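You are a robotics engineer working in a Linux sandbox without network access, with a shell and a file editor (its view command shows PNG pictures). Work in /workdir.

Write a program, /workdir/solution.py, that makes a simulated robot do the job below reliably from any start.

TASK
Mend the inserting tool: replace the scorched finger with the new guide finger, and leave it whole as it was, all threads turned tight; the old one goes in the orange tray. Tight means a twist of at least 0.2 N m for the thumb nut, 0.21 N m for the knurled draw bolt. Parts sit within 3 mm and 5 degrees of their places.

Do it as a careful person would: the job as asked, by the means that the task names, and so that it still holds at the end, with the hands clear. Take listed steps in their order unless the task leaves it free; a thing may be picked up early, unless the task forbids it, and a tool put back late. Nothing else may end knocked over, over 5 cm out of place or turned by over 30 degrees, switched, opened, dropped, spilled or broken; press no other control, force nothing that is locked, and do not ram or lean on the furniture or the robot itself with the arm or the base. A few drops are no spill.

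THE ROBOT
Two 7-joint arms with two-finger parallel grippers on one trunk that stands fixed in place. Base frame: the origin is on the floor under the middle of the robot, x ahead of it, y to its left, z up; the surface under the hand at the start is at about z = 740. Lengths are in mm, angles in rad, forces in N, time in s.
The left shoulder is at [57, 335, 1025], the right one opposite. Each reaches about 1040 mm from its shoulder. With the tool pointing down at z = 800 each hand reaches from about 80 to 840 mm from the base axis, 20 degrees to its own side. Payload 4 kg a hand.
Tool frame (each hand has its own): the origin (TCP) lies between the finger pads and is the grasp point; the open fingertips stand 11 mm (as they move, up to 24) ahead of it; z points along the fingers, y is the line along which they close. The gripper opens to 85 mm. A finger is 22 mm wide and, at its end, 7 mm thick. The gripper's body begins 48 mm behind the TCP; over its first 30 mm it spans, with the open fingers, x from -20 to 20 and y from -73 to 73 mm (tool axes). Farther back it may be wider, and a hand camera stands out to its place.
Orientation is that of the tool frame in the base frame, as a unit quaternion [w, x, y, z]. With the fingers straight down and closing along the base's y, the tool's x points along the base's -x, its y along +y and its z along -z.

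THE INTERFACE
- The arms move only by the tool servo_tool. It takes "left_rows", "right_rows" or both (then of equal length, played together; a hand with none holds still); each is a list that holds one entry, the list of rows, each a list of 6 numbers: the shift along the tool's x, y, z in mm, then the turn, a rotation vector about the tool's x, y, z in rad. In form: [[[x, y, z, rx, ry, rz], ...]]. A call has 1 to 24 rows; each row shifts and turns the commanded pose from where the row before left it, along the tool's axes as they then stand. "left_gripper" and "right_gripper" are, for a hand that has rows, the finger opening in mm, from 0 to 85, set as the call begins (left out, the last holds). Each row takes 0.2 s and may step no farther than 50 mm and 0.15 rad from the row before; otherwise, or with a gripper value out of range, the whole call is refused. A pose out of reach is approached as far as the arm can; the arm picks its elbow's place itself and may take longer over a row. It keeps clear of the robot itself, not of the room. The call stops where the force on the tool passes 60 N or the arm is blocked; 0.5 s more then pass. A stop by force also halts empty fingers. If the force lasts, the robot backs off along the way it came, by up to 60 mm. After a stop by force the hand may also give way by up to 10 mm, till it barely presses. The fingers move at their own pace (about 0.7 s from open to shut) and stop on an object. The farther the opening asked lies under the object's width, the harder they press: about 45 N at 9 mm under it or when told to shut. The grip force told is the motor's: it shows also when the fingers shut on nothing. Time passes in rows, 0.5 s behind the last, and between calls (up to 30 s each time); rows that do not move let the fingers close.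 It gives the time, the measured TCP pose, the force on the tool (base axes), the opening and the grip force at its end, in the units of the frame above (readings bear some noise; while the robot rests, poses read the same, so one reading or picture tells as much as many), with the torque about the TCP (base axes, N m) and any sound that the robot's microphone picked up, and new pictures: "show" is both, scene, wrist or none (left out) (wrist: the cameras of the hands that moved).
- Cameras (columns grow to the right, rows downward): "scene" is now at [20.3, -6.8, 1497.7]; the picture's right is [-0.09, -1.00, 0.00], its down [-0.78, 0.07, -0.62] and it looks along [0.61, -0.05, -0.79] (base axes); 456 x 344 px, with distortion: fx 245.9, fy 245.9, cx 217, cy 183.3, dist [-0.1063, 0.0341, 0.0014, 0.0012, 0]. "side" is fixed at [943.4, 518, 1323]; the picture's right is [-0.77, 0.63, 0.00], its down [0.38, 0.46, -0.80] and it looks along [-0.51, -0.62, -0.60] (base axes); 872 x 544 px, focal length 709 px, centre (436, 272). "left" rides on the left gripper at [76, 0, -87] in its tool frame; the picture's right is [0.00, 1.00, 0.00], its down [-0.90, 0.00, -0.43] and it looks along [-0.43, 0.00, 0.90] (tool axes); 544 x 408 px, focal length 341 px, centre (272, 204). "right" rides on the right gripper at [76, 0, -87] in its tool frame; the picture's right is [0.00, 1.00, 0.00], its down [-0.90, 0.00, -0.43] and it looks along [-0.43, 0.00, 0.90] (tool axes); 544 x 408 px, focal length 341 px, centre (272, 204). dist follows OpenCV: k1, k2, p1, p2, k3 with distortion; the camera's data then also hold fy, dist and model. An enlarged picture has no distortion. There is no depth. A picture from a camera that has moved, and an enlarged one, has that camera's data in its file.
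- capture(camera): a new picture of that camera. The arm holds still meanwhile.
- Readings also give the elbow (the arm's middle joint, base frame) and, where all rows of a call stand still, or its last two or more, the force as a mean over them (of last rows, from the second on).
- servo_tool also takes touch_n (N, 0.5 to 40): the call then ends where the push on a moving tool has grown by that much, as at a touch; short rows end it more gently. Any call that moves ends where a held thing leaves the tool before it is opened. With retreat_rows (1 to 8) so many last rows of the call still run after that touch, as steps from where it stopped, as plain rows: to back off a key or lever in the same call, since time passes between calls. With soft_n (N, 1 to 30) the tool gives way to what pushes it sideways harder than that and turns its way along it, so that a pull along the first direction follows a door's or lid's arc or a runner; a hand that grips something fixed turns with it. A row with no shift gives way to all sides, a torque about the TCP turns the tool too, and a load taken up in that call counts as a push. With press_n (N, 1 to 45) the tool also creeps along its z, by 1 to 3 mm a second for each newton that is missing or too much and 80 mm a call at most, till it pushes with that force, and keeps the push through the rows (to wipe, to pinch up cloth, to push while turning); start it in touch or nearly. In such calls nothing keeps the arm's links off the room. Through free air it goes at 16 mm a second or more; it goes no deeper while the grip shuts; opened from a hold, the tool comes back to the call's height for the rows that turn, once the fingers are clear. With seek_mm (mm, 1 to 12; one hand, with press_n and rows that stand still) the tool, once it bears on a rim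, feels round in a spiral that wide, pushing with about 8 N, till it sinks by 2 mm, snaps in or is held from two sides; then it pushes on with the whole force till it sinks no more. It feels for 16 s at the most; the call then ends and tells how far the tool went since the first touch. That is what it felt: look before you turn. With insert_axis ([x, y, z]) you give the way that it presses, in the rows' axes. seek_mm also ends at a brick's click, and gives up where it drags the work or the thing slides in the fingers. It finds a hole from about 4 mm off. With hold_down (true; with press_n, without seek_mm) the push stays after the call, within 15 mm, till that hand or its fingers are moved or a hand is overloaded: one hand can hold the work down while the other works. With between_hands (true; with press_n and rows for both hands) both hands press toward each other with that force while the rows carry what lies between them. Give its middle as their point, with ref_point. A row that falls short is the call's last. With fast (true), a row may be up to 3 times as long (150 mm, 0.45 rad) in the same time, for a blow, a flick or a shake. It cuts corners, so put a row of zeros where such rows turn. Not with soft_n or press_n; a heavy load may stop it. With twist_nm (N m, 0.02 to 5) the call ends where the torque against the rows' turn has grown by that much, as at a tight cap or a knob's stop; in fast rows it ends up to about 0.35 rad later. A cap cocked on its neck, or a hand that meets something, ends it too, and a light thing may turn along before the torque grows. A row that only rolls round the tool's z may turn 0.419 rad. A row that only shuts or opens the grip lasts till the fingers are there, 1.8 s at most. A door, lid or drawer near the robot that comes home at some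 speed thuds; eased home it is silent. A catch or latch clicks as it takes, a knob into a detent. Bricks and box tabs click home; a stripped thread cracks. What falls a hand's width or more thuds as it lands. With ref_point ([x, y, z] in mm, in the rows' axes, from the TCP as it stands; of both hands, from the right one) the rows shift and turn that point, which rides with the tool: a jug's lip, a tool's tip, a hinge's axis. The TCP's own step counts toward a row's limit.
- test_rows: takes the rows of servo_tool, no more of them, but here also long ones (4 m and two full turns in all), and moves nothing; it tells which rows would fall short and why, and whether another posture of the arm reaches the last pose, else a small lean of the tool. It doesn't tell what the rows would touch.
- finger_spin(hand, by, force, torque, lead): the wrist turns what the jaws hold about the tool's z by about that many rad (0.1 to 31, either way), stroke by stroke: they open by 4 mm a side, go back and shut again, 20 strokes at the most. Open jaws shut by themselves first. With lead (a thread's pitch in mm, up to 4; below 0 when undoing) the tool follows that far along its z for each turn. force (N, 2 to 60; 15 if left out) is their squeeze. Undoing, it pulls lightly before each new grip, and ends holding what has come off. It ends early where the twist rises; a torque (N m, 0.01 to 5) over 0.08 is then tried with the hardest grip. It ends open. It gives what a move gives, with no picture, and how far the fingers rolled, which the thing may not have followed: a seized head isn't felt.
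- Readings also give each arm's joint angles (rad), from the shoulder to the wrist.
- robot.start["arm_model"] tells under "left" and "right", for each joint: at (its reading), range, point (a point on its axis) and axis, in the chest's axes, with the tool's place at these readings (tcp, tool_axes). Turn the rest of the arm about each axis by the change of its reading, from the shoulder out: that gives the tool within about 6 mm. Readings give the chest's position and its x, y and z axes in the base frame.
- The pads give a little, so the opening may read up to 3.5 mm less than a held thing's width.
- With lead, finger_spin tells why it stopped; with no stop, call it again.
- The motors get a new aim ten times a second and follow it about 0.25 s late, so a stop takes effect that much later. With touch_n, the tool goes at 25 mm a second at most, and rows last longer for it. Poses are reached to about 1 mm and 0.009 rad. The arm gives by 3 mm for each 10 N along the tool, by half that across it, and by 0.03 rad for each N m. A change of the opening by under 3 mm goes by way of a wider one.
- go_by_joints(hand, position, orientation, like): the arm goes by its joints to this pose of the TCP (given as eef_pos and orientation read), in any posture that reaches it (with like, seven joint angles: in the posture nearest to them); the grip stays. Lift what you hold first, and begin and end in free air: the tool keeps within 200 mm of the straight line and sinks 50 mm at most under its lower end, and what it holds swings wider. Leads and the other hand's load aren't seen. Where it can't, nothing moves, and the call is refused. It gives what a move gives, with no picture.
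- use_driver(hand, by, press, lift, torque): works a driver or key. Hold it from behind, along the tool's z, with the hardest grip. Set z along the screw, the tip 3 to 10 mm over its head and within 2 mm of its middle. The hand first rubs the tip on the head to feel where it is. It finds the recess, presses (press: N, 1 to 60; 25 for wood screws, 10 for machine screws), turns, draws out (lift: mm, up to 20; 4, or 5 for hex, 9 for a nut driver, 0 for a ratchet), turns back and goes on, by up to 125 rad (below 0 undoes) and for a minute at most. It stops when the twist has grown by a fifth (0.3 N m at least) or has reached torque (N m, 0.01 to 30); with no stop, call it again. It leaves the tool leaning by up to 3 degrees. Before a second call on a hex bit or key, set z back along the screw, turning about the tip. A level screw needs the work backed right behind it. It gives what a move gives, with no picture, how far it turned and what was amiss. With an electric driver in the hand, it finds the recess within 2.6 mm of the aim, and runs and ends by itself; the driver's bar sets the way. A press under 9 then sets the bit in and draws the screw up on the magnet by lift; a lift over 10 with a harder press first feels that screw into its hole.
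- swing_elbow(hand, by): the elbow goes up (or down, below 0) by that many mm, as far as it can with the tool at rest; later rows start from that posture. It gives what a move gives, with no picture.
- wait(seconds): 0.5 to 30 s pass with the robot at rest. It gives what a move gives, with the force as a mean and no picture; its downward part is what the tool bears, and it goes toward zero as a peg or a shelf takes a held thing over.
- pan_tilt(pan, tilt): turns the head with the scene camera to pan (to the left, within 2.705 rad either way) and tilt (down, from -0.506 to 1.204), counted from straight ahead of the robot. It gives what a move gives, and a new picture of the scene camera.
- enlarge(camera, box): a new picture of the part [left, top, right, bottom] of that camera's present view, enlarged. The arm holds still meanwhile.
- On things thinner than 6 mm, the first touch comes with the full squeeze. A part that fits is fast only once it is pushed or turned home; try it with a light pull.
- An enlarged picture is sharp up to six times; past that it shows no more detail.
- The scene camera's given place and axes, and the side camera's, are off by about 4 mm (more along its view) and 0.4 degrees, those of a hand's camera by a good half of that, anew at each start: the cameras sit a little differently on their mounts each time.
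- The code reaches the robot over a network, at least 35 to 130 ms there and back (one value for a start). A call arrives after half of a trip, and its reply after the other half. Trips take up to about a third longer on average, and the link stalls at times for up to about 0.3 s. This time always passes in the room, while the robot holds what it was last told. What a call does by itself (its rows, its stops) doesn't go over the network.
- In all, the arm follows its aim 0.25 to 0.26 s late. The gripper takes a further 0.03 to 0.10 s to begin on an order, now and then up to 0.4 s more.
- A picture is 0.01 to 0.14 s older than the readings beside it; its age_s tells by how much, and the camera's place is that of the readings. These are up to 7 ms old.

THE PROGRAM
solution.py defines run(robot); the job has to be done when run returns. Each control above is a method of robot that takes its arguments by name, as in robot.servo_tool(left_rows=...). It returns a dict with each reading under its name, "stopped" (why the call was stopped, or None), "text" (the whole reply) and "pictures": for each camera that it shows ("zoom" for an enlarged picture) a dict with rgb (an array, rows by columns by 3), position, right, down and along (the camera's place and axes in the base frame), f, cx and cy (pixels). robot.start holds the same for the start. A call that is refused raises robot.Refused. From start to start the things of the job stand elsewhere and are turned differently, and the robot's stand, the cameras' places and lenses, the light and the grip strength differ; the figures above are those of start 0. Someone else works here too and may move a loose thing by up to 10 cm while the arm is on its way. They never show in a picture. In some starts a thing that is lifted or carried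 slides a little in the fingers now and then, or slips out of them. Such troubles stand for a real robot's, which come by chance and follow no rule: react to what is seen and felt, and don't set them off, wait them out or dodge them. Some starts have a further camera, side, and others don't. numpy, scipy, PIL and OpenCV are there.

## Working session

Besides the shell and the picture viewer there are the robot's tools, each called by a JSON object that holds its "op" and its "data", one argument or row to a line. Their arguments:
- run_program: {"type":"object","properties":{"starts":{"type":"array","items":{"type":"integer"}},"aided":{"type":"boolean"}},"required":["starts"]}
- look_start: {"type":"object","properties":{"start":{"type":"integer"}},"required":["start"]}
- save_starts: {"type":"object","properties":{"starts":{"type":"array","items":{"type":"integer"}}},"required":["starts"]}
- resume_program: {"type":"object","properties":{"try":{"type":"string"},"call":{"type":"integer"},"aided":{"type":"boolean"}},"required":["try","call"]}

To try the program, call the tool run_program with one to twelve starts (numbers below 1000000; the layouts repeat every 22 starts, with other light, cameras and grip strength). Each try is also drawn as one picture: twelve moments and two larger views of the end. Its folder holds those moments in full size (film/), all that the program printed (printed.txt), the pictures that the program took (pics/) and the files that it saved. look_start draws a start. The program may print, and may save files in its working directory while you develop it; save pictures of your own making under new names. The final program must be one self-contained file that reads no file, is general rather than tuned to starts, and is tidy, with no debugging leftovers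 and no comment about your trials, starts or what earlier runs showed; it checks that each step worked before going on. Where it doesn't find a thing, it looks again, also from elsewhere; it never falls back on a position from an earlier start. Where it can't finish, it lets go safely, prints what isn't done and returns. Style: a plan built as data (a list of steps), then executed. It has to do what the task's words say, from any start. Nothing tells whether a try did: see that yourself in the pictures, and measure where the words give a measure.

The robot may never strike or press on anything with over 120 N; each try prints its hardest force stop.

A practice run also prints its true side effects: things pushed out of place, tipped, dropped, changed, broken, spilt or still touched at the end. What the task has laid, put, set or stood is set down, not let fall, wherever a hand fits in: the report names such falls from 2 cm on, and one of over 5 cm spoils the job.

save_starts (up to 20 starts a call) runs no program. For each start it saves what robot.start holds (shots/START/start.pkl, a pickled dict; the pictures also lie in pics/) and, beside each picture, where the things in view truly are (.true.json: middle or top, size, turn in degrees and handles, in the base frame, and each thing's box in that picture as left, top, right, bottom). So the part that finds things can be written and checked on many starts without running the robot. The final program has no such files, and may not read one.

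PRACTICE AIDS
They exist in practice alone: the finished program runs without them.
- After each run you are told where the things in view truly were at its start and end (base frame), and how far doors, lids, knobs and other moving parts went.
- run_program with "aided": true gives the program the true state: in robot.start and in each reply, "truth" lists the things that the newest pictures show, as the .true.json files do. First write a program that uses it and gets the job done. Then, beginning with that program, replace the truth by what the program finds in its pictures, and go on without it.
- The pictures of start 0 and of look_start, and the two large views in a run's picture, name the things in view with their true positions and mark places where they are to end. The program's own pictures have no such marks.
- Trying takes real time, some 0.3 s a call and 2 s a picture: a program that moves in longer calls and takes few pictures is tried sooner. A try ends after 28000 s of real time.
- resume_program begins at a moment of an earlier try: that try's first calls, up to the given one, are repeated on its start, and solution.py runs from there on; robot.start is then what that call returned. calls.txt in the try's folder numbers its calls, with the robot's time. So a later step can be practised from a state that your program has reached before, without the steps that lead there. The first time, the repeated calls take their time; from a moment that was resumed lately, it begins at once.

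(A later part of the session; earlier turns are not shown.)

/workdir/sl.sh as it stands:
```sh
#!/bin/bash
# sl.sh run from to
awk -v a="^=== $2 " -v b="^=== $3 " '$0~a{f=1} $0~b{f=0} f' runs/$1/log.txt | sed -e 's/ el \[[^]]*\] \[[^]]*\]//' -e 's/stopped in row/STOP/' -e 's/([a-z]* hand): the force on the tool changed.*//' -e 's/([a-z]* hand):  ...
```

```bash
cd /workdir; ./sl.sh 050_start66 7 8 210 | grep -vE "sighting 0.0" | head -60; echo ......; ./sl.sh 050_start66 18 99 230 | grep -E "^>|^!!" | grep -vE "sighting 0.0" | head -70
```

```text
=== 7 bring ['first nut', 'table'] call 158 t=346.6
> choose first nut hand->table left exact True gripyaw 0 tilt 0 off [-0.4 -0.  28.4] to [542.4 -12.1 738.9] yaw -0 tilt 0 posture [107.7   1.1  -2.3] [141.8   1.   -0.9] 0.3s gaps 15.4 3.8
  #159 [348.0] l rows=1: [605.   38.1 847.6] lean [0.1 0.1] y90 F [-0.3  0.6 -0.1] T -0.02 op 26.3 45 j7 -1.6
  #160 [348.9] l rows=1: [600.3  34.3 848.2] lean [0. 0.] y83 F [-0.1  0.5 -0.5] T 0.0 op 26.3 44 j7 -1.5
!! TEST drop first nut at [600.3  34.7 828.3]
!! MOVED orange tray [564.0, -111.0, 755.0] [563.0, -117.0, 755.0] by call 161
  #161 [350.2] l rows=1 gripp=35.3: [594.   30.8 847.8] lean [-0.1  0.1] y75 F [-0.2 -0.1  0.6] T -0.03 op 35.7 0 j7 -1.3
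  #162 [351.4] l rows=1 gripp=0.0: [594.1  30.7 846.5] lean [-0.1  0.1] y75 F [0.  0.1 0.1] T -0.02 op 0.0 37 j7 -1.3
!! the first nut slipped out of the hand; trying again
  #163 capture side None
> recover first nut lost TRUE-belief [-68.2 -58.1 -78.6] at [526.0, -27.0, 748.0] yaw 149.0 (belief 75) tilt 180 (belief 0)
  #164 [352.7] l rows=1 gripp=33.0: [594.1  30.6 846.6] lean [-0.1  0.1] y75 F [ 0.  -0.2 -0. ] T -0.01 op 32.9 0 j7 -1.3
  #165 [354.1] l rows=3: [594.6  30.3 882.3] lean [-0.1  0.1] y76 F [ 0.4 -0.2  0. ] T 0.0 op 32.9 0 j7 -1.4
  #166 [357.2] l rows=12 gripp=85.0: [553.4  30.8 913.5] lean [18.4 -0.1] y-0 F [ 0.7 -0.4  0.1] T 0.0 op 85.0 0 j7 -0.2
  #167 capture left None
> sighting 0.20 [619.5 172.9 751. ] tilt 90 (match 0.64)
> study first nut [627.  168.9 751. ] tilt 90
  #168 [360.4] l rows=7 gripp=85.0: [613.7 155.4 868.9] lean [-0.2  0.2] y40 F [ 0.3 -0.3 -0.7] T -0.01 op 85.0 0 j7 -0.5
  #169 capture left None
  #170 [365.2] l rows=20 gripp=85.0: [629.9 187.1 868.8] lean [-0.2  0. ] y-100 F [0.6 0.  0.4] T 0.02 op 85.0 0 j7 1.7
  #171 capture left None
> from_two_sides 0.08 [620.8 165.1 764.6] tilt 90 
  #172 [367.5] l rows=6 gripp=85.0: [ 602.1   71.9 1011.8] lean [ -3.4 -18.2] y-100 F [-0.3 -0.3  0.4] T -0.01 op 85.0 0 j7 1.6
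  #173 capture left None
> sighting 0.18 [626.9 -77.5 751. ] tilt 90 (match 0.76)
> sighting 0.21 [550.6 105.8 751. ] tilt 90 (match 0.67)
> sighting 0.17 [623.6  22.2 751. ] tilt 90 (match 0.64)
> study first nut [551.6  97.3 751. ] tilt 90
  #174 [370.0] l rows=5 gripp=85.0: [556.5 114.  869.7] lean [-0.1  0.1] y-100 F [0.7 0.6 0.4] T 0.01 op 85.0 0 j7 1.5
  #175 capture left None
  #176 [374.2] l rows=17 gripp=85.0: [534.8  92.8 868.4] lean [-0.   0.1] y20 F [ 0.   0.  -0.4] T 0.02 op 85.0 0 j7 -0.3
  #177 capture left None
> from_two_sides 0.09 [544.7 105.6 751. ] tilt 90 
> study first nut [619.  -80.6 751. ] tilt 90
  #178 [376.6] l rows=6 gripp=85.0: [604.2 -84.3 867.5] lean [-0.   0.1] y20 F [1.  0.8 0.4] T -0.02 op 85.0 0 j7 -0.8
  #179 capture left None
  #180 [380.8] l rows=17 gripp=85.0: [620.9 -62.6 868.5] lean [-0.1 -0.1] y-100 F [ 0.  -0.8 -0.2] T 0.0 op 85.0 0 j7 1.3
  #181 capture left None
> from_two_sides 0.10 [615.4 -75.  757.1] tilt 180 
  #182 [385.3] l rows=17 gripp=85.0: [554.   14.6 913.8] lean [17.6  6.4] y20 F [-0.3 -0.1 -0.1] T 0.01 op 85.0 0 j7 -0.6
  #183 capture left None
> sighting 0.21 [548.1  50.7 751. ] tilt 90 (match 0.73)
> sighting 0.33 [523.6 -15.  751. ] tilt 90 (match 0.70)
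> sighting 0.24 [635.1 170.3 751. ] tilt 90 (match 0.63)
> study first nut [526.3 -23.1 751. ] tilt 90
  #184 [388.0] l rows=4 gripp=85.0: [509.3 -27.  870.3] lean [-0.1  0.1] y20 F [ 0.4 -0.7  0.1] T 0.01 op 85.0 0 j7 -0.5
  #185 capture left None
  #186 [392.9] l rows=20 gripp=85.0: [535.   -7.1 868.3] lean [0.1 0.1] y-120 F [ 0.5 -0.8  0.9] T -0.01 op 85.0 0 j7 1.7
  #187 capture left None
> from_two_sides 0.51 [526.3 -26.6 757.1] tilt 180 
> located first nut table [526.3 -26.6 757.1] TRUE-belief [-0.3 -0.4 -0.6] at [526.0, -27.0, 748.0] yaw 149.0 (belief 180) tilt 180 (belief 180) 26s
......
> choose first nut table->table left exact False gripyaw 330 tilt 140 off [-12.    6.9 -11.6] to [446.6 -44.8 751. ] yaw -30 tilt 90 posture [38.   1.6 -0.9] [196.6   0.9   2.3] 5.2s gaps 2.1 1.7
> sighting 0.44 [526.6 -26.4 757.1] tilt 180 (match 0.76)
> located first nut table [526.6 -26.4 757.1] TRUE-belief [-0.6 -0.6 -0.6] at [526.0, -27.0, 748.0] yaw 149.0 (belief -180) tilt 180 (belief 180) 5s
> choose first nut table->table left exact False gripyaw 330 tilt 140 off [-12.    6.9 -11.6] to [446.6 -44.8 751. ] yaw -30 tilt 90 posture [37.8  1.6 -0.9] [196.6   0.9   2.3] 5.1s gaps 2.2 1.7
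> take first nut table TRUE-belief [-0.6 -0.6 -0.6] at [526.0, -27.0, 748.0] yaw 149.0 (belief -180) tilt 180 (belief 180)
!! the fingers did not find the first nut; trying again
> sighting 0.25 [527. -27. 751.] tilt 90 (match 0.66)
> sighting 0.19 [628.7  36.8 751. ] tilt 90 (match 0.58)
> sighting 0.10 [586.   58.5 751. ] tilt 90 (match 0.57)
> study first nut [519.8 -31.4 751. ] tilt 90
> from_two_sides 0.56 [517.9 -32.5 757.3] tilt 180 
> located first nut table [517.9 -32.5 757.3] TRUE-belief [ 0.1 -0.5 -0.8] at [518.0, -33.0, 748.0] yaw 132.0 (belief 180) tilt 180 (belief 180) 8s
> choose first nut table->table left exact False gripyaw 90 tilt 130 off [ 0.  16.6 -8.9] to [449.8 -47.9 751. ] yaw -60 tilt 90 posture [260.9   0.6   2.5] [102.8   1.3  -0.9] 6.1s gaps 3.1 2.9
> sighting 0.45 [517.9 -32.3 757.3] tilt 180 (match 0.83)
> located first nut table [517.9 -32.3 757.3] TRUE-belief [ 0.1 -0.7 -0.8] at [518.0, -33.0, 748.0] yaw 132.0 (belief 180) tilt 180 (belief 180) 4s
> choose first nut table->table left exact False gripyaw 90 tilt 130 off [ 0.  16.6 -8.9] to [449.8 -47.9 751. ] yaw -60 tilt 90 posture [261.    0.6   2.5] [102.8   1.3  -0.9] 6.0s gaps 3.1 2.9
> take first nut table TRUE-belief [ 0.1 -0.7 -0.8] at [518.0, -33.0, 748.0] yaw 132.0 (belief 180) tilt 180 (belief 180)
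> taken first nut TRUE-belief [-0.4 -1.1 -0.8] at [518.0, -32.0, 763.0] yaw 132.0 (belief -180) tilt 180 (belief 180)
> choose first nut hand->table left exact False gripyaw 90 tilt 130 off [-0.  16.2 -9.2] to [449.7 -47.9 751. ] yaw -60 tilt 90 posture [263.4   0.6   2.5] [103.9   1.3  -0.9] 0.3s gaps 18.2 2.5
> load first nut TRUE-belief [-0.5 -0.1 -0.8] at [441.0, -52.0, 830.0] yaw -60.0 (belief -60) tilt 90 (belief 90)
> lower TRUE-belief [-0.5 -0.1 -0.8] at [441.0, -52.0, 830.0] yaw -60.0 (belief -60) tilt 90 (belief 90)
> height 2.4
> released first nut TRUE-belief [ 0.  -0.4  2. ] at [444.0, -51.0, 753.0] yaw -59.0 (belief -60) tilt 90 (belief 90)
> choose first nut table->table left exact False gripyaw 90 tilt 130 off [ 0.  16.6 -8.9] to [449.7 -47.9 751. ] yaw -60 tilt 90 posture [102.6   1.3  -0.9] [103.4   1.3  -0.9] 0.7s gaps 2.9 2.9
> sighting 0.35 [449.9 -45.4 751. ] tilt 90 (match 0.84)
> located first nut table [449.9 -45.4 751. ] TRUE-belief [ 1.  -0.7  2. ] at [444.0, -51.0, 753.0] yaw -59.0 (belief -55) tilt 90 (belief 90) 2s
> choose first nut table->table left exact False gripyaw 90 tilt 130 off [ 0.  16.6 -8.9] to [449.3 -47.2 751. ] yaw -55 tilt 90 posture [119.3   1.2  -0.9] [119.1   1.2  -0.9] 0.7s gaps 2.9 2.9
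> take first nut table TRUE-belief [ 1.  -0.7  2. ] at [444.0, -51.0, 753.0] yaw -59.0 (belief -55) tilt 90 (belief 90)
> taken first nut TRUE-belief [ 0.3 -0.3  1.9] at [443.0, -50.0, 768.0] yaw -58.0 (belief -55) tilt 90 (belief 90)
> choose first nut hand->table left exact False gripyaw 90 tilt 130 off [ 0.  16.9 -8.7] to [449.4 -47.3 751. ] yaw -55 tilt 90 posture [121.2   1.2  -1. ] [118.3   1.2  -0.9] 0.1s gaps 11.3 3.2
> load first nut TRUE-belief [ 0.2 -0.4  1.2] at [443.0, -52.0, 833.0] yaw -58.0 (belief -55) tilt 90 (belief 90)
> lower TRUE-belief [ 0.2 -0.4  1.2] at [443.0, -52.0, 833.0] yaw -58.0 (belief -55) tilt 90 (belief 90)
> height -0.2
> released first nut TRUE-belief [ 2.6 -3.2  2. ] at [445.0, -56.0, 753.0] yaw -58.0 (belief -55) tilt 90 (belief 90)
> choose first nut table->table left exact False gripyaw 90 tilt 130 off [ 0.  16.6 -8.9] to [449.4 -47.3 751. ] yaw -55 tilt 90 posture [118.5   1.2  -0.9] [118.8   1.2  -0.9] 0.7s gaps 2.9 2.9
> sighting 0.44 [450.9 -50.2 751. ] tilt 90 (match 0.84)
> located first nut table [450.9 -50.2 751. ] TRUE-belief [ 0.9 -0.7  2. ] at [445.0, -56.0, 753.0] yaw -58.0 (belief -53) tilt 90 (belief 90) 2s
> choose first nut table->table left exact False gripyaw 90 tilt 130 off [ 0.  16.6 -8.9] to [449.2 -47.  751. ] yaw -53 tilt 90 posture [122.    1.2  -1. ] [124.9   1.2  -1. ] 0.7s gaps 2.9 2.9
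> take first nut table TRUE-belief [ 0.9 -0.7  2. ] at [445.0, -56.0, 753.0] yaw -58.0 (belief -53) tilt 90 (belief 90)
> taken first nut TRUE-belief [0.1 0.1 1.7] at [444.0, -55.0, 769.0] yaw -57.0 (belief -53) tilt 90 (belief 90)
> choose first nut hand->table left exact False gripyaw 90 tilt 130 off [-0.  14.7 -9.4] to [449.2 -47.  751. ] yaw -53 tilt 90 posture [121.4   1.2  -1. ] [124.9   1.2  -1. ] 0.4s gaps 11.7 1.1
> load first nut TRUE-belief [-0.2 -0.5  2.1] at [441.0, -53.0, 833.0] yaw -57.0 (belief -53) tilt 90 (belief 90)
> lower TRUE-belief [-0.2 -0.5  2.1] at [441.0, -53.0, 833.0] yaw -57.0 (belief -53) tilt 90 (belief 90)
> height -0.0
> released first nut TRUE-belief [-0.3 -0.5  2. ] at [442.0, -52.0, 753.0] yaw -57.0 (belief -53) tilt 90 (belief 90)
> choose first nut table->table left exact False gripyaw 90 tilt 130 off [ 0.  16.6 -8.9] to [449.2 -47.  751. ] yaw -53 tilt 90 posture [125.2   1.2  -1. ] [124.9   1.2  -1. ] 0.7s gaps 2.9 2.9
> sighting 0.41 [448.2 -45.6 751. ] tilt 90 (match 0.84)
> located first nut table [448.2 -45.6 751. ] TRUE-belief [ 0.6 -1.3  2. ] at [442.0, -52.0, 753.0] yaw -57.0 (belief -53) tilt 90 (belief 90) 2s
> choose first nut table->table left exact False gripyaw 90 tilt 130 off [ 0.  16.6 -8.9] to [449.2 -47.  751. ] yaw -53 tilt 90 posture [126.9   1.2  -1. ] [125.4   1.2  -1. ] 0.7s gaps 2.9 2.9
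> take first nut table TRUE-belief [ 0.6 -1.3  2. ] at [442.0, -52.0, 753.0] yaw -57.0 (belief -53) tilt 90 (belief 90)
> taken first nut TRUE-belief [ 0.1 -0.6  2.4] at [441.0, -51.0, 767.0] yaw -58.0 (belief -53) tilt 90 (belief 90)
> choose first nut hand->table left exact False gripyaw 90 tilt 130 off [-0.  17.4 -9.3] to [449.2 -47.  751. ] yaw -53 tilt 90 posture [127.5   1.2  -1. ] [125.2   1.2  -1. ] 0.1s gaps 13.0 3.8
> load first nut TRUE-belief [0.1 0.1 1.9] at [442.0, -52.0, 833.0] yaw -58.0 (belief -53) tilt 90 (belief 90)
> lower TRUE-belief [0.1 0.1 1.9] at [442.0, -52.0, 833.0] yaw -58.0 (belief -53) tilt 90 (belief 90)
> height 0.0
> released first nut TRUE-belief [-2.8  3.4  2. ] at [440.0, -49.0, 753.0] yaw -58.0 (belief -53) tilt 90 (belief 90)
> choose first nut table->table left exact False gripyaw 90 tilt 130 off [ 0.  16.6 -8.9] to [449.2 -47.  751. ] yaw -53 tilt 90 posture [125.    1.2  -1. ] [125.4   1.2  -1. ] 0.7s gaps 2.9 2.9
> sighting 0.43 [446.3 -43.4 751. ] tilt 90 (match 0.85)
> located first nut table [446.3 -43.4 751. ] TRUE-belief [ 0.5 -0.6  2. ] at [440.0, -49.0, 753.0] yaw -58.0 (belief -54) tilt 90 (belief 90) 3s
> choose first nut table->table left exact False gripyaw 90 tilt 130 off [ 0.  16.6 -8.9] to [449.3 -47.1 751. ] yaw -54 tilt 90 posture [126.5   1.2  -0.9] [122.3   1.2  -1. ] 0.7s gaps 2.9 2.9
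> take first nut table TRUE-belief [ 0.5 -0.6  2. ] at [440.0, -49.0, 753.0] yaw -58.0 (belief -54) tilt 90 (belief 90)
> taken first nut TRUE-belief [ 0.4 -0.1  1.3] at [440.0, -49.0, 769.0] yaw -56.0 (belief -54) tilt 90 (belief 90)
> choose first nut hand->table left exact False gripyaw 90 tilt 130 off [ 0.  15.7 -8.9] to [449.3 -47.1 751. ] yaw -54 tilt 90 posture [126.5   1.2  -1. ] [121.9   1.2  -1. ] 0.2s gaps 14.1 2.1
> load first nut TRUE-belief [ 0.3 -0.2  2.2] at [445.0, -53.0, 835.0] yaw -56.0 (belief -54) tilt 90 (belief 90)
> lower TRUE-belief [ 0.3 -0.2  2.2] at [445.0, -53.0, 835.0] yaw -56.0 (belief -54) tilt 90 (belief 90)
> height 0.1
> released first nut TRUE-belief [ 0.6 -0.6  2. ] at [443.0, -52.0, 753.0] yaw -56.0 (belief -54) tilt 90 (belief 90)
> choose first nut table->table left exact False gripyaw 90 tilt 130 off [ 0.  16.6 -8.9] to [449.3 -47.1 751. ] yaw -54 tilt 90 posture [122.3   1.2  -1. ] [122.1   1.2  -1. ] 0.7s gaps 2.9 2.9
> sighting 0.48 [448.7 -46.1 751. ] tilt 90 (match 0.83)
> located first nut table [448.7 -46.1 751. ] TRUE-belief [ 1.  -0.7  2. ] at [443.0, -52.0, 753.0] yaw -56.0 (belief -52) tilt 90 (belief 90) 2s
```

```bash
cd /workdir; for r in 68 67 69 70; do echo $r $(grep -A200 "slipped" runs/050_start$r/log.txt | tac | awk '{print} /slipped/{exit}' | tac | grep -oE "#[0-9]+ capture (left|right)" | head -8 | grep -oE "[0-9]+" | tr '\n' ' '); done
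```

```text
68 97 99 101 103 105 107 109 111
67 290 292 294 296 298
69 255 257 259
70 71 73 75 77 79 82 85 87
```

```bash
cd /workdir; ls; wc -l src/*.py; cat mk.py
```

```text
bl.sh
bm.py
e1.py
e10.py
e11.py
e12.py
e13.py
e14.py
e15.py
e16.py
e17.py
e18.py
e19.py
e2.py
e20.py
e21.py
e3.py
e4.py
e5.py
e6.py
e7.py
e8.py
e9.py
ed.py
explib.py
g1.py
g2.py
g3.py
g4.py
g5.py
g6.py
h1.py
h2.py
h3.py
last.sh
ld.py
ld2.py
ld3.py
ld4.py
mk.py
mk.sh
mock.py
mockall.sh
mockout
mont.py
p1.py
pc.py
pics
runs
sc.py
shots
sl.sh
slides.py
sol_037.py
solution.py
src
src_029
src_032
src_034
src_037
src_old
start0
steps.py
summ.py
summ2.py
sv.py
sw.py
t1.py
t2.py
t3.py
t4.py
t5.py
t6.py
t7.py
v
vlib.py
vw.py
  122 src/a_geom.py
  228 src/b_parts.py
  289 src/c_see.py
  177 src/d_arm.py
  112 src/dev.py
   93 src/e_bench.py
  719 src/f_job.py
   38 src/g_plan.py
 1778 total
"""mk.py [final] [resume=RUN:STEP] [stop=STEP] [extra.py]"""
import sys,pickle,glob
o=dict(a.split('=') for a in sys.argv[1:] if '=' in a)
s=''.join(open(f).read() for f in sorted(glob.glob('/workdir/src/[a-z]_*.py')))
if 'final' not in sys.argv:
    d=open('/workdir/src/dev.py').read();st=None
    if 'resume' in o:
        r,k=o['resume'].split(':');x=pickle.load(open(f'/workdir/runs/{r}/states.pkl','rb'))[int(k)];st=pickle.dumps(x);print('resume try',f'runs/{r}','call',x[1])
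    s+=d.replace('MODELBYTES',repr(pickle.dumps(pickle.load(open('/workdir/shots/0/start.pkl','rb'))['arm_model']))).replace('STATEBYTES',repr(st)).replace('STOPSTEP',o.get('stop','None'))
    s+=''.join(open(a).read() for a in sys.argv[1:] if a.endswith('.py'))
open('/workdir/solution.py','w').write(s);compile(s,'solution.py','exec')
```

```bash
cd /workdir; cat src/e_bench.py
```

```text
# ---------------------------------------------------------------- the bench

class Bench:
    """What is known of the table: the things on it and where it has been seen bare."""

    CELL = 10.0

    def __init__(self, centre):
        steps = np.arange(-600, 601, self.CELL)
        self.centre = centre
        self.cells = at(centre, TABLE) + np.array([[(x, y, 0) for y in steps] for x in steps])
        self.bare = np.zeros(self.cells.shape[:2], bool)
        self.heights = np.zeros(self.bare.shape)    # of what stands on the table and is no part of the job
        self.things = {}
        self.unknown = np.zeros((0, 3))

    def add(self, thing):
        self.things[thing.name] = thing

    def others(self, thing=None):
        return [other for other in self.things.values() if other is not thing and other.place not in ("hand", "lost")]

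    def pieces(self, without=None):
        return [piece for thing in self.others(without) for piece in thing.pieces()]

    def obstacles(self, without=None):
        return np.concatenate([self.unknown] + [piece.filling @ thing.Q.T + thing.p for thing in self.others(without)
                                                for piece in thing.kind.shape if piece.solid])

    def index(self, points):
        found = np.round((points[..., :2] - self.cells[0, 0, :2]) / self.CELL).astype(int)
        return tuple(np.moveaxis(np.clip(found, 0, len(self.cells) - 1), -1, 0))

    def covered(self, without=None):
        covered = np.zeros(self.bare.shape, np.uint8)
        for piece in self.pieces(without):
            cv2.fillConvexPoly(covered, cv2.convexHull(np.int32(self.index(piece.points)[::-1]).T.copy()), 1)
        return covered > 0

    def taken(self, view, without=None):
        """The pixels that the known things account for. What lies on a floor differs from it in colour."""
        pieces = [piece for piece in self.pieces(without) if piece.solid]
        taken = view.mask([piece for piece in pieces if not piece.floor], margin=2)
        for floor in (piece for piece in pieces if piece.floor):
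            taken |= view.plain(view.mask([floor]) > (taken | view.hidden))
        return taken

    def note(self, view):
        """Mark the cells that the view shows as bare."""
        pixels = view.pixel(self.cells)
        seen = view.shows(pixels, view.hidden | view.mask(self.pieces(), margin=3))
        self.bare |= seen & (view.sample(cv2.erode(view.likeness("table"), np.ones((3, 3))), pixels) > 0.5)
        self.raise_unknown()

    def give_up(self, spot, radius):
        """Do not count on the table round this spot any more."""
        self.bare &= np.linalg.norm(self.cells - at(spot, TABLE), axis=2) > radius

    def count_along(self, marked, aim, distances):
        """For each cell, how many marked cells lie at these distances on its way to a point."""
        way = at(aim, TABLE) - self.cells
        way /= np.maximum(np.linalg.norm(way, axis=2, keepdims=True), 1)
        return np.sum([marked[self.index(self.cells + way * d)] for d in distances], 0)

    def raise_unknown(self):
        """Whatever stands beyond bare table, such as the leaflet, is taken to rise steeply away from the tool."""
        unknown = ~ndimage.binary_closing(self.bare | ndimage.binary_dilation(self.covered(), iterations=2))
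        unknown &= self.count_along(self.bare, np.zeros(3), range(20, 420, 20)) > 2
        depth = unknown * self.count_along(unknown, self.centre, range(0, 140, 10))
        self.heights = ndimage.grey_dilation(20 * depth, 5)
        contours = []
        for height in range(50, 290, 20):
            above = self.heights[::2, ::2] > height
            contours.append(self.cells[::2, ::2][above & ~ndimage.binary_erosion(above)] + height * UP)
        self.unknown = np.concatenate(contours)

    def table_test(self):
        """A test whether a spot lies over the known part of the table."""
        table = ndimage.binary_closing(self.bare | self.covered(), iterations=4)
        table = ndimage.binary_dilation(table, iterations=2)
        return lambda spot: table[self.index(spot)]

    def spots(self, thing, Q):
        """Spots where the thing, turned by Q, has bare table all round; the less, the more a spot costs."""
        outline = np.round((thing.kind.points - thing.kind.middle) @ Q[1::-1].T / self.CELL).astype(np.int32)
        under = cv2.fillConvexPoly(np.zeros((21, 21), np.uint8), cv2.convexHull(outline + 10), 1)
        room = self.CELL * cv2.erode(ndimage.distance_transform_edt(self.bare & ~self.covered(thing)), under)
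        room[1::2] = room[:, 1::2] = 0
        from_high = self.CELL * ndimage.distance_transform_edt(self.heights < 110)
        costs = 1.5 * np.exp((28 - room) / 18) + 1.5 * np.exp((100 - from_high) / 25)
        return costs[room > 27], self.cells[room > 27]
```

```bash
cd /workdir; sed -n 1,370p src/f_job.py
```

```text
# ---------------------------------------------------------------- the worker

@dataclass
class Goal:
    """A pose in which a part may be left."""
    cost: float
    place: str
    p: np.ndarray
    Q: np.ndarray


@dataclass
class Move:
    """A way to bring a part to a goal."""
    arm: Arm
    grip: Grip
    goal: Goal


SEATED = ("tool", "holder")
FEELING_ROUND = [r * heading(a + r) for r, count in ((0, 1), (1.6, 6), (3.2, 10)) for a in around(count)]


class Worker:
    """The skills that the plan is made of. One arm works at a time while the other waits aside."""

    HOVER = 35          # the hand stops this far over a grip before it goes in
    STROKE = 4.6        # how far the wrist turns a thread in one go
    ENOUGH = 0.31       # a twist (N m) that is safely over what counts as tight
    TRIES = 9           # how often a part is picked up or offered to its place before giving up

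    def __init__(self, robot):
        self.robot = robot
        self.arms = [Arm(robot, side) for side in ("left", "right")]
        self.arm = self.bench = self.body = None
        self.turns = {}

    # ------------------------------------------------------------ moving about

    def travel(self, p, R, opening=None):
        """Go to a pose; where a joint comes to its end on the way, begin again from a plain posture."""
        arm = self.arm
        if self.cross(p, R, opening):
            return
        if arm.stopped == "out of reach":
            high = at(arm.p + 0.25 * (arm.shoulder - arm.p), 1070)
            arm.move(at(arm.p, 950), arm.eased(at(arm.p, 950), arm.R))
            arm.move(high, arm.eased(high, arm.R))
            if arm.p[2] > 1040:
                arm.unwind()
                if self.cross(p, R, opening):
                    return
        raise Trouble(f"the {arm.side} hand did not get to {np.round(p)}: {arm.stopped}")

    def cross(self, p, R, opening):
        """Go to a pose, no higher than it takes to clear everything on the way. Returns whether it arrived."""
        arm, points = self.arm, self.bench.obstacles() if self.bench else np.zeros((0, 3))
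        boxes = np.r_[hand_boxes(arm.opening), hand_boxes(opening or arm.opening)]
        speed = 120 if arm.held else 220
        p0, R0 = arm.aim_p, arm.aim_R

        def gap(p, R):
            load = clearance(arm.held.kind.boxes, *arm.hold.part(p, R), points) if arm.held else 20
            return min(clearance(boxes, p, R, points), load)

        routes = []
        for z in np.arange(min(p0[2], p[2]), 1080, 15).tolist() or [0]:
            start, end = at(p0, max(p0[2], z)), at(p, max(p[2], z))
            across = arm.path(start, R0, end, R, speed)
            least = min(gap(*pose) for pose in [(start, R0)] + across[:-1])
            routes.append((min(least, 8) - 0.02 * z, start, end, across))
            if least >= 8:
                break
        _, start, end, across = max(routes, key=lambda route: route[0])
        if start[2] > p0[2] + 1:
            arm.go(start, arm.eased(start, R0, 6), speed=speed)
        poses = across + (arm.path(end, R, p, R, speed) if end[2] > p[2] else [])
        poses = [(q, arm.eased(q, S, 6)) for q, S in poses[:-1]] + [(p, R)] * 2
        rows, last = [], (arm.aim_p, arm.aim_R)
        for pose in poses:
            rows, last = rows + arm.path(*last, *pose, 240), pose
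        return not arm.servo(rows, opening) or norm(arm.p - p) < 3 and norm(turn_of(arm.R.T @ R)) < 0.03

    def park(self, arm):
        self.arm = arm
        self.travel(np.array([250, 560 * arm.outward, 1100]), hand_axes(0.87 * arm.outward), 85)
        self.arm = None

    def use(self, arm):
        if arm is not self.arm:
            if self.arm:
                self.park(self.arm)
            self.arm = arm
            arm.unwind()
        if arm.mount is None and self.body:
            self.calibrate([self.look_at(self.body.p, 330, wide=True)])

    # ------------------------------------------------------------ looking

    def look_at(self, target, distance, wide=False, roll=None):
        """A picture from the hand camera. For a wide one the hand leans so that it looks straight down."""
        arm, points = self.arm, self.bench.obstacles()
        boxes, options = hand_boxes(85) + [0, 0, 0, 0, 0, 0, 10], []
        for yaw, farther in itertools.product(around(18), (0, 60, 130)):
            sight = np.array([76, 0, -87]) + (distance + farther) * unit([-0.33 if wide else -0.27, 0, 0.95])
            R = hand_axes(yaw, -0.33 * wide)
            for _ in range(3):
                R = arm.eased(target - R @ sight, R, 18)
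            p = target - R @ sight
            wanted = abs(arm.posture(p, R)[2] - (arm.roll if roll is None else roll))
            lean = np.arccos(-R[2, 2]) * (not wide)
            options.append((arm.strain(p, R) + crowding(boxes, p, R, points) + 2 * lean + farther / 8
                            + wanted * (0.15 if roll is None else 3), p, R))
        self.travel(*min(options, key=lambda option: option[0])[1:], None if arm.held else 85)
        return arm.look()

    def calibrate(self, views):
        """Find the hand camera's true seat, and the tool's place, from views all round the tool."""
        arm, body = self.arm, self.body
        shape = tool_with([name for name, thing in self.bench.things.items()
                           if name in ASSEMBLY and thing.place == "tool"]).shape
        views = views + [self.look_at(body.p + 25 * UP, 255, roll=roll) for roll in (0, -2.1, 2.1)]

        def pose_of(values):
            for view in views:
                view.remount(values[4:])
            return body.p + values[:3], about_z(values[3]) @ body.Q

        values, support = fit_edges(views, shape, pose_of, [5, 5, 2, 0.05, 2, 2, 2, 0.005, 0.005, 0.005],
                                    reaches=(10, 8, 6, 4, 2.5, 2, 2))
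        if support < 0.55:
            raise Trouble("the tool does not look as it should")
        p, Q = pose_of(values)
        samples = [(view, view.pixel(np.r_[disc(100, 0), disc(115, 0)] + p)) for view in views]
        arm.table = np.median(np.concatenate([view.sample(view.rgb, spots[None])[0, view.shows(spots)]
                                              for view, spots in samples]), 0)
        if all(other.mount is None for other in self.arms):
            self.place_tool(p, Q)
        else:
            arm.shift = body.p - p
            arm.p, arm.aim_p = arm.p + arm.shift, arm.aim_p + arm.shift
        arm.mount = values[4:]
        for view in views:
            view.table, view.maps = arm.table, {}
            view.remount(arm.mount, arm.shift)
            self.bench.note(view)

    def confirm_tool(self, tool, p, Q):
        """Look with the nearer hand where the head has seen the tool. Returns whether it is there."""
        self.bench = Bench(p)
        self.place_tool(p, Q)
        self.arm = min(self.arms, key=lambda arm: norm(flat(p - arm.shoulder)))
        self.arm.unwind()
        view = self.look_at(p, 380, wide=True)
        for score, p, Q in view.search(tool, tool.attitudes(), TABLE, view.hidden * 0)[:1]:
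            support, p, Q = fit_pose([view], tool, p, Q, (5, 5, 2))
            if score * support > 0.25:
                self.place_tool(p, Q)
                self.bench.note(view)
                self.calibrate([view])
                return True
        self.park(self.arm)
        return False

    def place_tool(self, p, Q):
        self.body = Thing("tool's body", BODY, p, Q)
        self.bench.add(self.body)
        for name, (kind, offset, angle) in ASSEMBLY.items():
            seat = p + Q @ offset, Q @ about_z(angle)
            self.bench.add(Thing(name, kind, *seat, seat, "tool"))

    def sightings(self, view, kind):
        """Where a wide view seems to show a thing of this kind: how sure that is, and the pose."""
        on_table = self.bench.table_test()

        def likely(spot):
            return norm(spot - self.body.p) < 450 if kind in (TRAY, HOLDER) else on_table(spot)

        attitudes = [Q for rest in kind.rests for Q in kind.attitudes(rest)]
        places = view.search(kind, attitudes, self.body.p[2], self.bench.taken(view), likely)
        found = best_first(sighting(view, kind, *place) for place in places[:4])
        return [one for one in found if one[0] > (0.22 if kind in (TRAY, HOLDER) else 0.14)]

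    def look_closely(self, thing, roll=None):
        breadth, _, height = np.ptp(thing.kind.points, axis=0)
        return self.look_at(thing.middle, 190 + 0.7 * breadth + 0.3 * height, roll=roll)

    def locate(self, thing):
        """Look closely at a loose thing; where it is not as it was left, search round about."""
        if thing.place == "table":
            view = self.look_closely(thing)
            match = view.match_near(thing.kind, thing.p, thing.Q, self.bench.taken(view, thing))
            sureness, p, Q = sighting(view, thing.kind, *match)
            if sureness > 0.24:
                thing.p, thing.Q = p, Q
                return
            print(f"the {thing.name} is not as it was left; looking for it")
        thing.place, studied = "lost", []
        for i, view in enumerate(self.views_round(at(thing.middle, TABLE))):
            guesses = [replace(thing, p=p, Q=Q, place="table") for _, p, Q in self.sightings(view, thing.kind)]
            fresh = [guess for guess in guesses if all(norm(guess.middle - seen) > 12 for _, seen, _, _ in studied)]
            for guess in [None] + fresh[:2]:
                studied = best_first(studied + ([self.study(guess)] if guess else []))
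                if studied and studied[0][0] > max(0.44 - 0.04 * i, 0.26):
                    return self.note_found(thing, *studied[0][2:])
        raise Trouble(f"the {thing.name} is nowhere to be seen")

    def views_round(self, spot):
        """Wide views, first of the spot and then of the table farther and farther from it."""
        rings = [r * heading(a + bearing(-spot)) for r, count in ((130, 3), (280, 6)) for a in around(count)]
        searches = [(spot, 280, None), (spot, 380, 1.5), (spot, 280, -1.5), *((spot + v, 380, None) for v in rings)]
        for target, distance, roll in searches:
            if self.bench.table_test()(target) and norm(flat(target - self.arm.shoulder)) < 900:
                view = self.look_at(target, distance, wide=True, roll=roll)
                self.bench.note(view)
                yield view

    def study(self, guess):
        """Look at a sighted thing from two sides: how sure it is there, where it was sighted, and its pose."""
        roll = np.copysign(1.2, self.arm.roll)
        views = [self.look_closely(guess, roll), self.look_closely(guess, -roll)]
        levels = [self.body.p[2]] + [piece.points[:, 2].max() for piece in self.bench.pieces() if piece.floor]
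        sureness, p, Q = from_two_sides(views, list(map(self.bench.taken, views)), guess.kind, guess.middle, levels)
        return sureness, guess.middle, p, Q

    def note_found(self, thing, p, Q):
        kind, tray = thing.kind, self.bench.things["tray"]
        turned_over = kind.fold and not lying(Q) and Q[:, 0] @ thing.Q[:, 0] < 0
        thing.p, thing.Q, thing.place = p, Q @ about_z(np.pi * bool(turned_over)), "table"
        if thing is not tray and np.all(np.abs(tray.Q.T @ (thing.middle - tray.p)) < [60, 50, 22]):
            thing.place = "tray"
        elif np.linalg.norm((kind.points @ Q.T + p - self.body.p)[:, :2], axis=1).min() < 92:
            thing.place = "flange"

    # ------------------------------------------------------------ planning a move

    def choose(self, thing, place):
        """The easiest move to the place or, if there is none, to where the part can be gripped anew."""
        stages = [lambda: self.holder_goals() if thing.kind is FINGER else []]
        stages += [lambda rest=rest: self.table_goals(thing, rest) for rest in thing.kind.rests]
        if place != "table":
            stages.insert(0, lambda: self.seat_goals(thing) if place == "tool" else self.tray_goals())
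        for goals in stages:
            move = self.easiest(thing, sorted(goals(), key=lambda goal: goal.cost))
            if move:
                return move
        raise Trouble(f"neither hand can move the {thing.name}")

    def easiest(self, thing, goals):
        points, best, bound = self.bench.obstacles(thing), None, 40

        def effort(arm, grip, pose):
            hand, R = grip.hand(pose.p, pose.Q)
            if R[2, 2] > -0.3 or abs(R[2, 1]) > 0.45:
                return np.inf
            rise = max(thing.kind.rise * (pose.place in SEATED), self.HOVER)
            return arm.strain(hand, R) + 0.5 * arm.strain(hand + UP * rise, R) + 100 * R[2, 1] ** 2

        def tightness(grip, pose):
            return crowding(hand_boxes(grip.opening), *grip.hand(pose.p, pose.Q), points)

        if thing.place == "hand":
            picks = [(0, self.arm, self.arm.hold)]
        else:
            picks = [(grip.cost + effort(arm, grip, thing) + 2.5 * (arm is not self.arm)
                      + 4 * sum(map(grip.resembles, thing.shunned)), arm, grip)
                     for arm in self.arms for grip in thing.kind.grips]
        for first, arm, grip in sorted(picks, key=lambda pick: pick[0]):
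            if first < bound and thing.place != "hand":
                first += tightness(grip, thing)
            for goal in goals:
                if first + goal.cost > bound - 0.3 or goal.place == "tool" and not grip.exact:
                    break
                for spin in (-grip.yaw, np.pi - grip.yaw) if lying(goal.Q) else (0,):
                    spun = replace(goal, Q=goal.Q @ about_z(spin))
                    total = first + goal.cost + effort(arm, grip, spun)
                    total += tightness(grip, spun) if total < bound else 0
                    if total < bound:
                        best, bound = Move(arm, grip, spun), total
        return best

    def table_goals(self, thing, rest):
        """Places on the table that are near, roomy and well within the arm's reach."""
        kind, goals = thing.kind, []
        for Q in turned_round(about_z(bearing(thing.Q[:, 0])) @ rest, 12 if kind.fold or lying(rest) else 8):
            costs, spots = self.bench.spots(thing, Q)
            reach = np.linalg.norm((spots - self.arm.shoulder)[:, :2], axis=1)
            costs += np.linalg.norm((spots - thing.p)[:, :2], axis=1) / 120 + 0.1 * norm(turn_of(Q @ thing.Q.T))
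            costs += np.exp((reach - 720) / 12) + np.exp((330 - reach) / 30)
            goals += [Goal(costs[k], "table", kind.resting(at(spots[k], self.body.p[2]), Q), Q)
                      for k in np.argsort(costs)[:16]]
        return goals

    def seat_goals(self, thing):
        p, Q = thing.seat
        if thing.kind is NUT:
            Q = self.thread_pose(thing, 0)[1] @ hand_axes(0).T
        return [Goal(0 if a == 0 or thing.kind.thread else 2.5, "tool", p + UP * thing.kind.thread, Q @ about_z(a))
                for a in around(thing.kind.fold or 12)]

    def holder_goals(self):
        holder = self.bench.things["holder"]
        return [Goal(0, "holder", holder.p + 4 * UP, holder.Q @ about_z(a)) for a in around(2)]

    def tray_goals(self):
        """The finger's foot comes down to one side of the tray's floor, so that it lies down across the middle."""
        floor = self.bench.things["tray"].p + 7 * UP
        return [Goal(cost, "tray", floor - 39 * unit(flat(Q[:, 2])), Q)
                for tilt, cost in ((70, 0), (62, 0.6), (52, 2), (40, 5), (85, 5)) for Q in turned_round(tipped(tilt), 16)]

    # ------------------------------------------------------------ handling parts

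    def pick(self, thing, place):
        """Take a part with the hand and the grip that suit where it is to go."""
        self.use(self.choose(thing, place).arm)
        if thing.place == "holder":
            self.locate(self.bench.things["holder"])
            goal = min(self.holder_goals(), key=lambda goal: norm(goal.Q - thing.Q))
            thing.p, thing.Q = goal.p, goal.Q
        elif thing.place == "table":
            self.locate(thing)
        move = self.choose(thing, place)
        self.use(move.arm)
        self.take(thing, move.grip)

    def take(self, thing, grip):
        """Grip a part and lift it free."""
        arm, place = self.arm, thing.place
        p, R = grip.hand(thing.p, thing.Q)
        self.travel(p + UP * self.HOVER, R, grip.opening)
        arm.settle(p + UP * self.HOVER, R)
        if not self.descend(p, R) or not self.closes_on(grip, p, R):
            self.give_way(thing, grip)
        arm.hold_on(thing, replace(grip, exact=grip.exact and place != "tool"))
        for limit in (8, 14):
            if not arm.move(p + UP * (thing.kind.rise if place in SEATED else 15), R, speed=25, touch_n=limit):
                return
        self.lower(p, R, 3)
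        self.let_go(place)
        thing.shunned += (grip,)
        if thing.kind.thread and place == "tool":
            self.unscrew(thing.name)
        raise Missed(f"the {thing.name} did not come free")

    def descend(self, p, R):
        """Go down round a part with open fingers. Returns whether nothing was in the way."""
        return not self.arm.move(p, R, speed=25, touch_n=5) or self.arm.aim_p[2] < p[2] + 3

    def closes_on(self, grip, p, R, squeeze=0.0, within=0.6):
        self.arm.settle(p, R, within)
        self.arm.fingers(squeeze)
        return -4.5 < self.arm.opening - grip.width < 3.5

    def give_way(self, thing, grip):
        """After a miss: a part in its seat gets a second try, any other is looked for."""
        self.arm.fingers(grip.opening)
        self.back_off()
        if thing.place not in SEATED or thing.shunned:
            thing.place = "lost"
        thing.shunned += (grip,)
        raise Missed(f"the fingers did not find the {thing.name}")

    def back_off(self):
        p = self.arm.aim_p + UP * self.HOVER
        self.arm.go(p, self.arm.eased(p, self.arm.aim_R, 6), speed=70)

    def let_go(self, place):
        arm = self.arm
        arm.held.place, arm.held = place, None
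        arm.fingers(arm.hold.opening)
```

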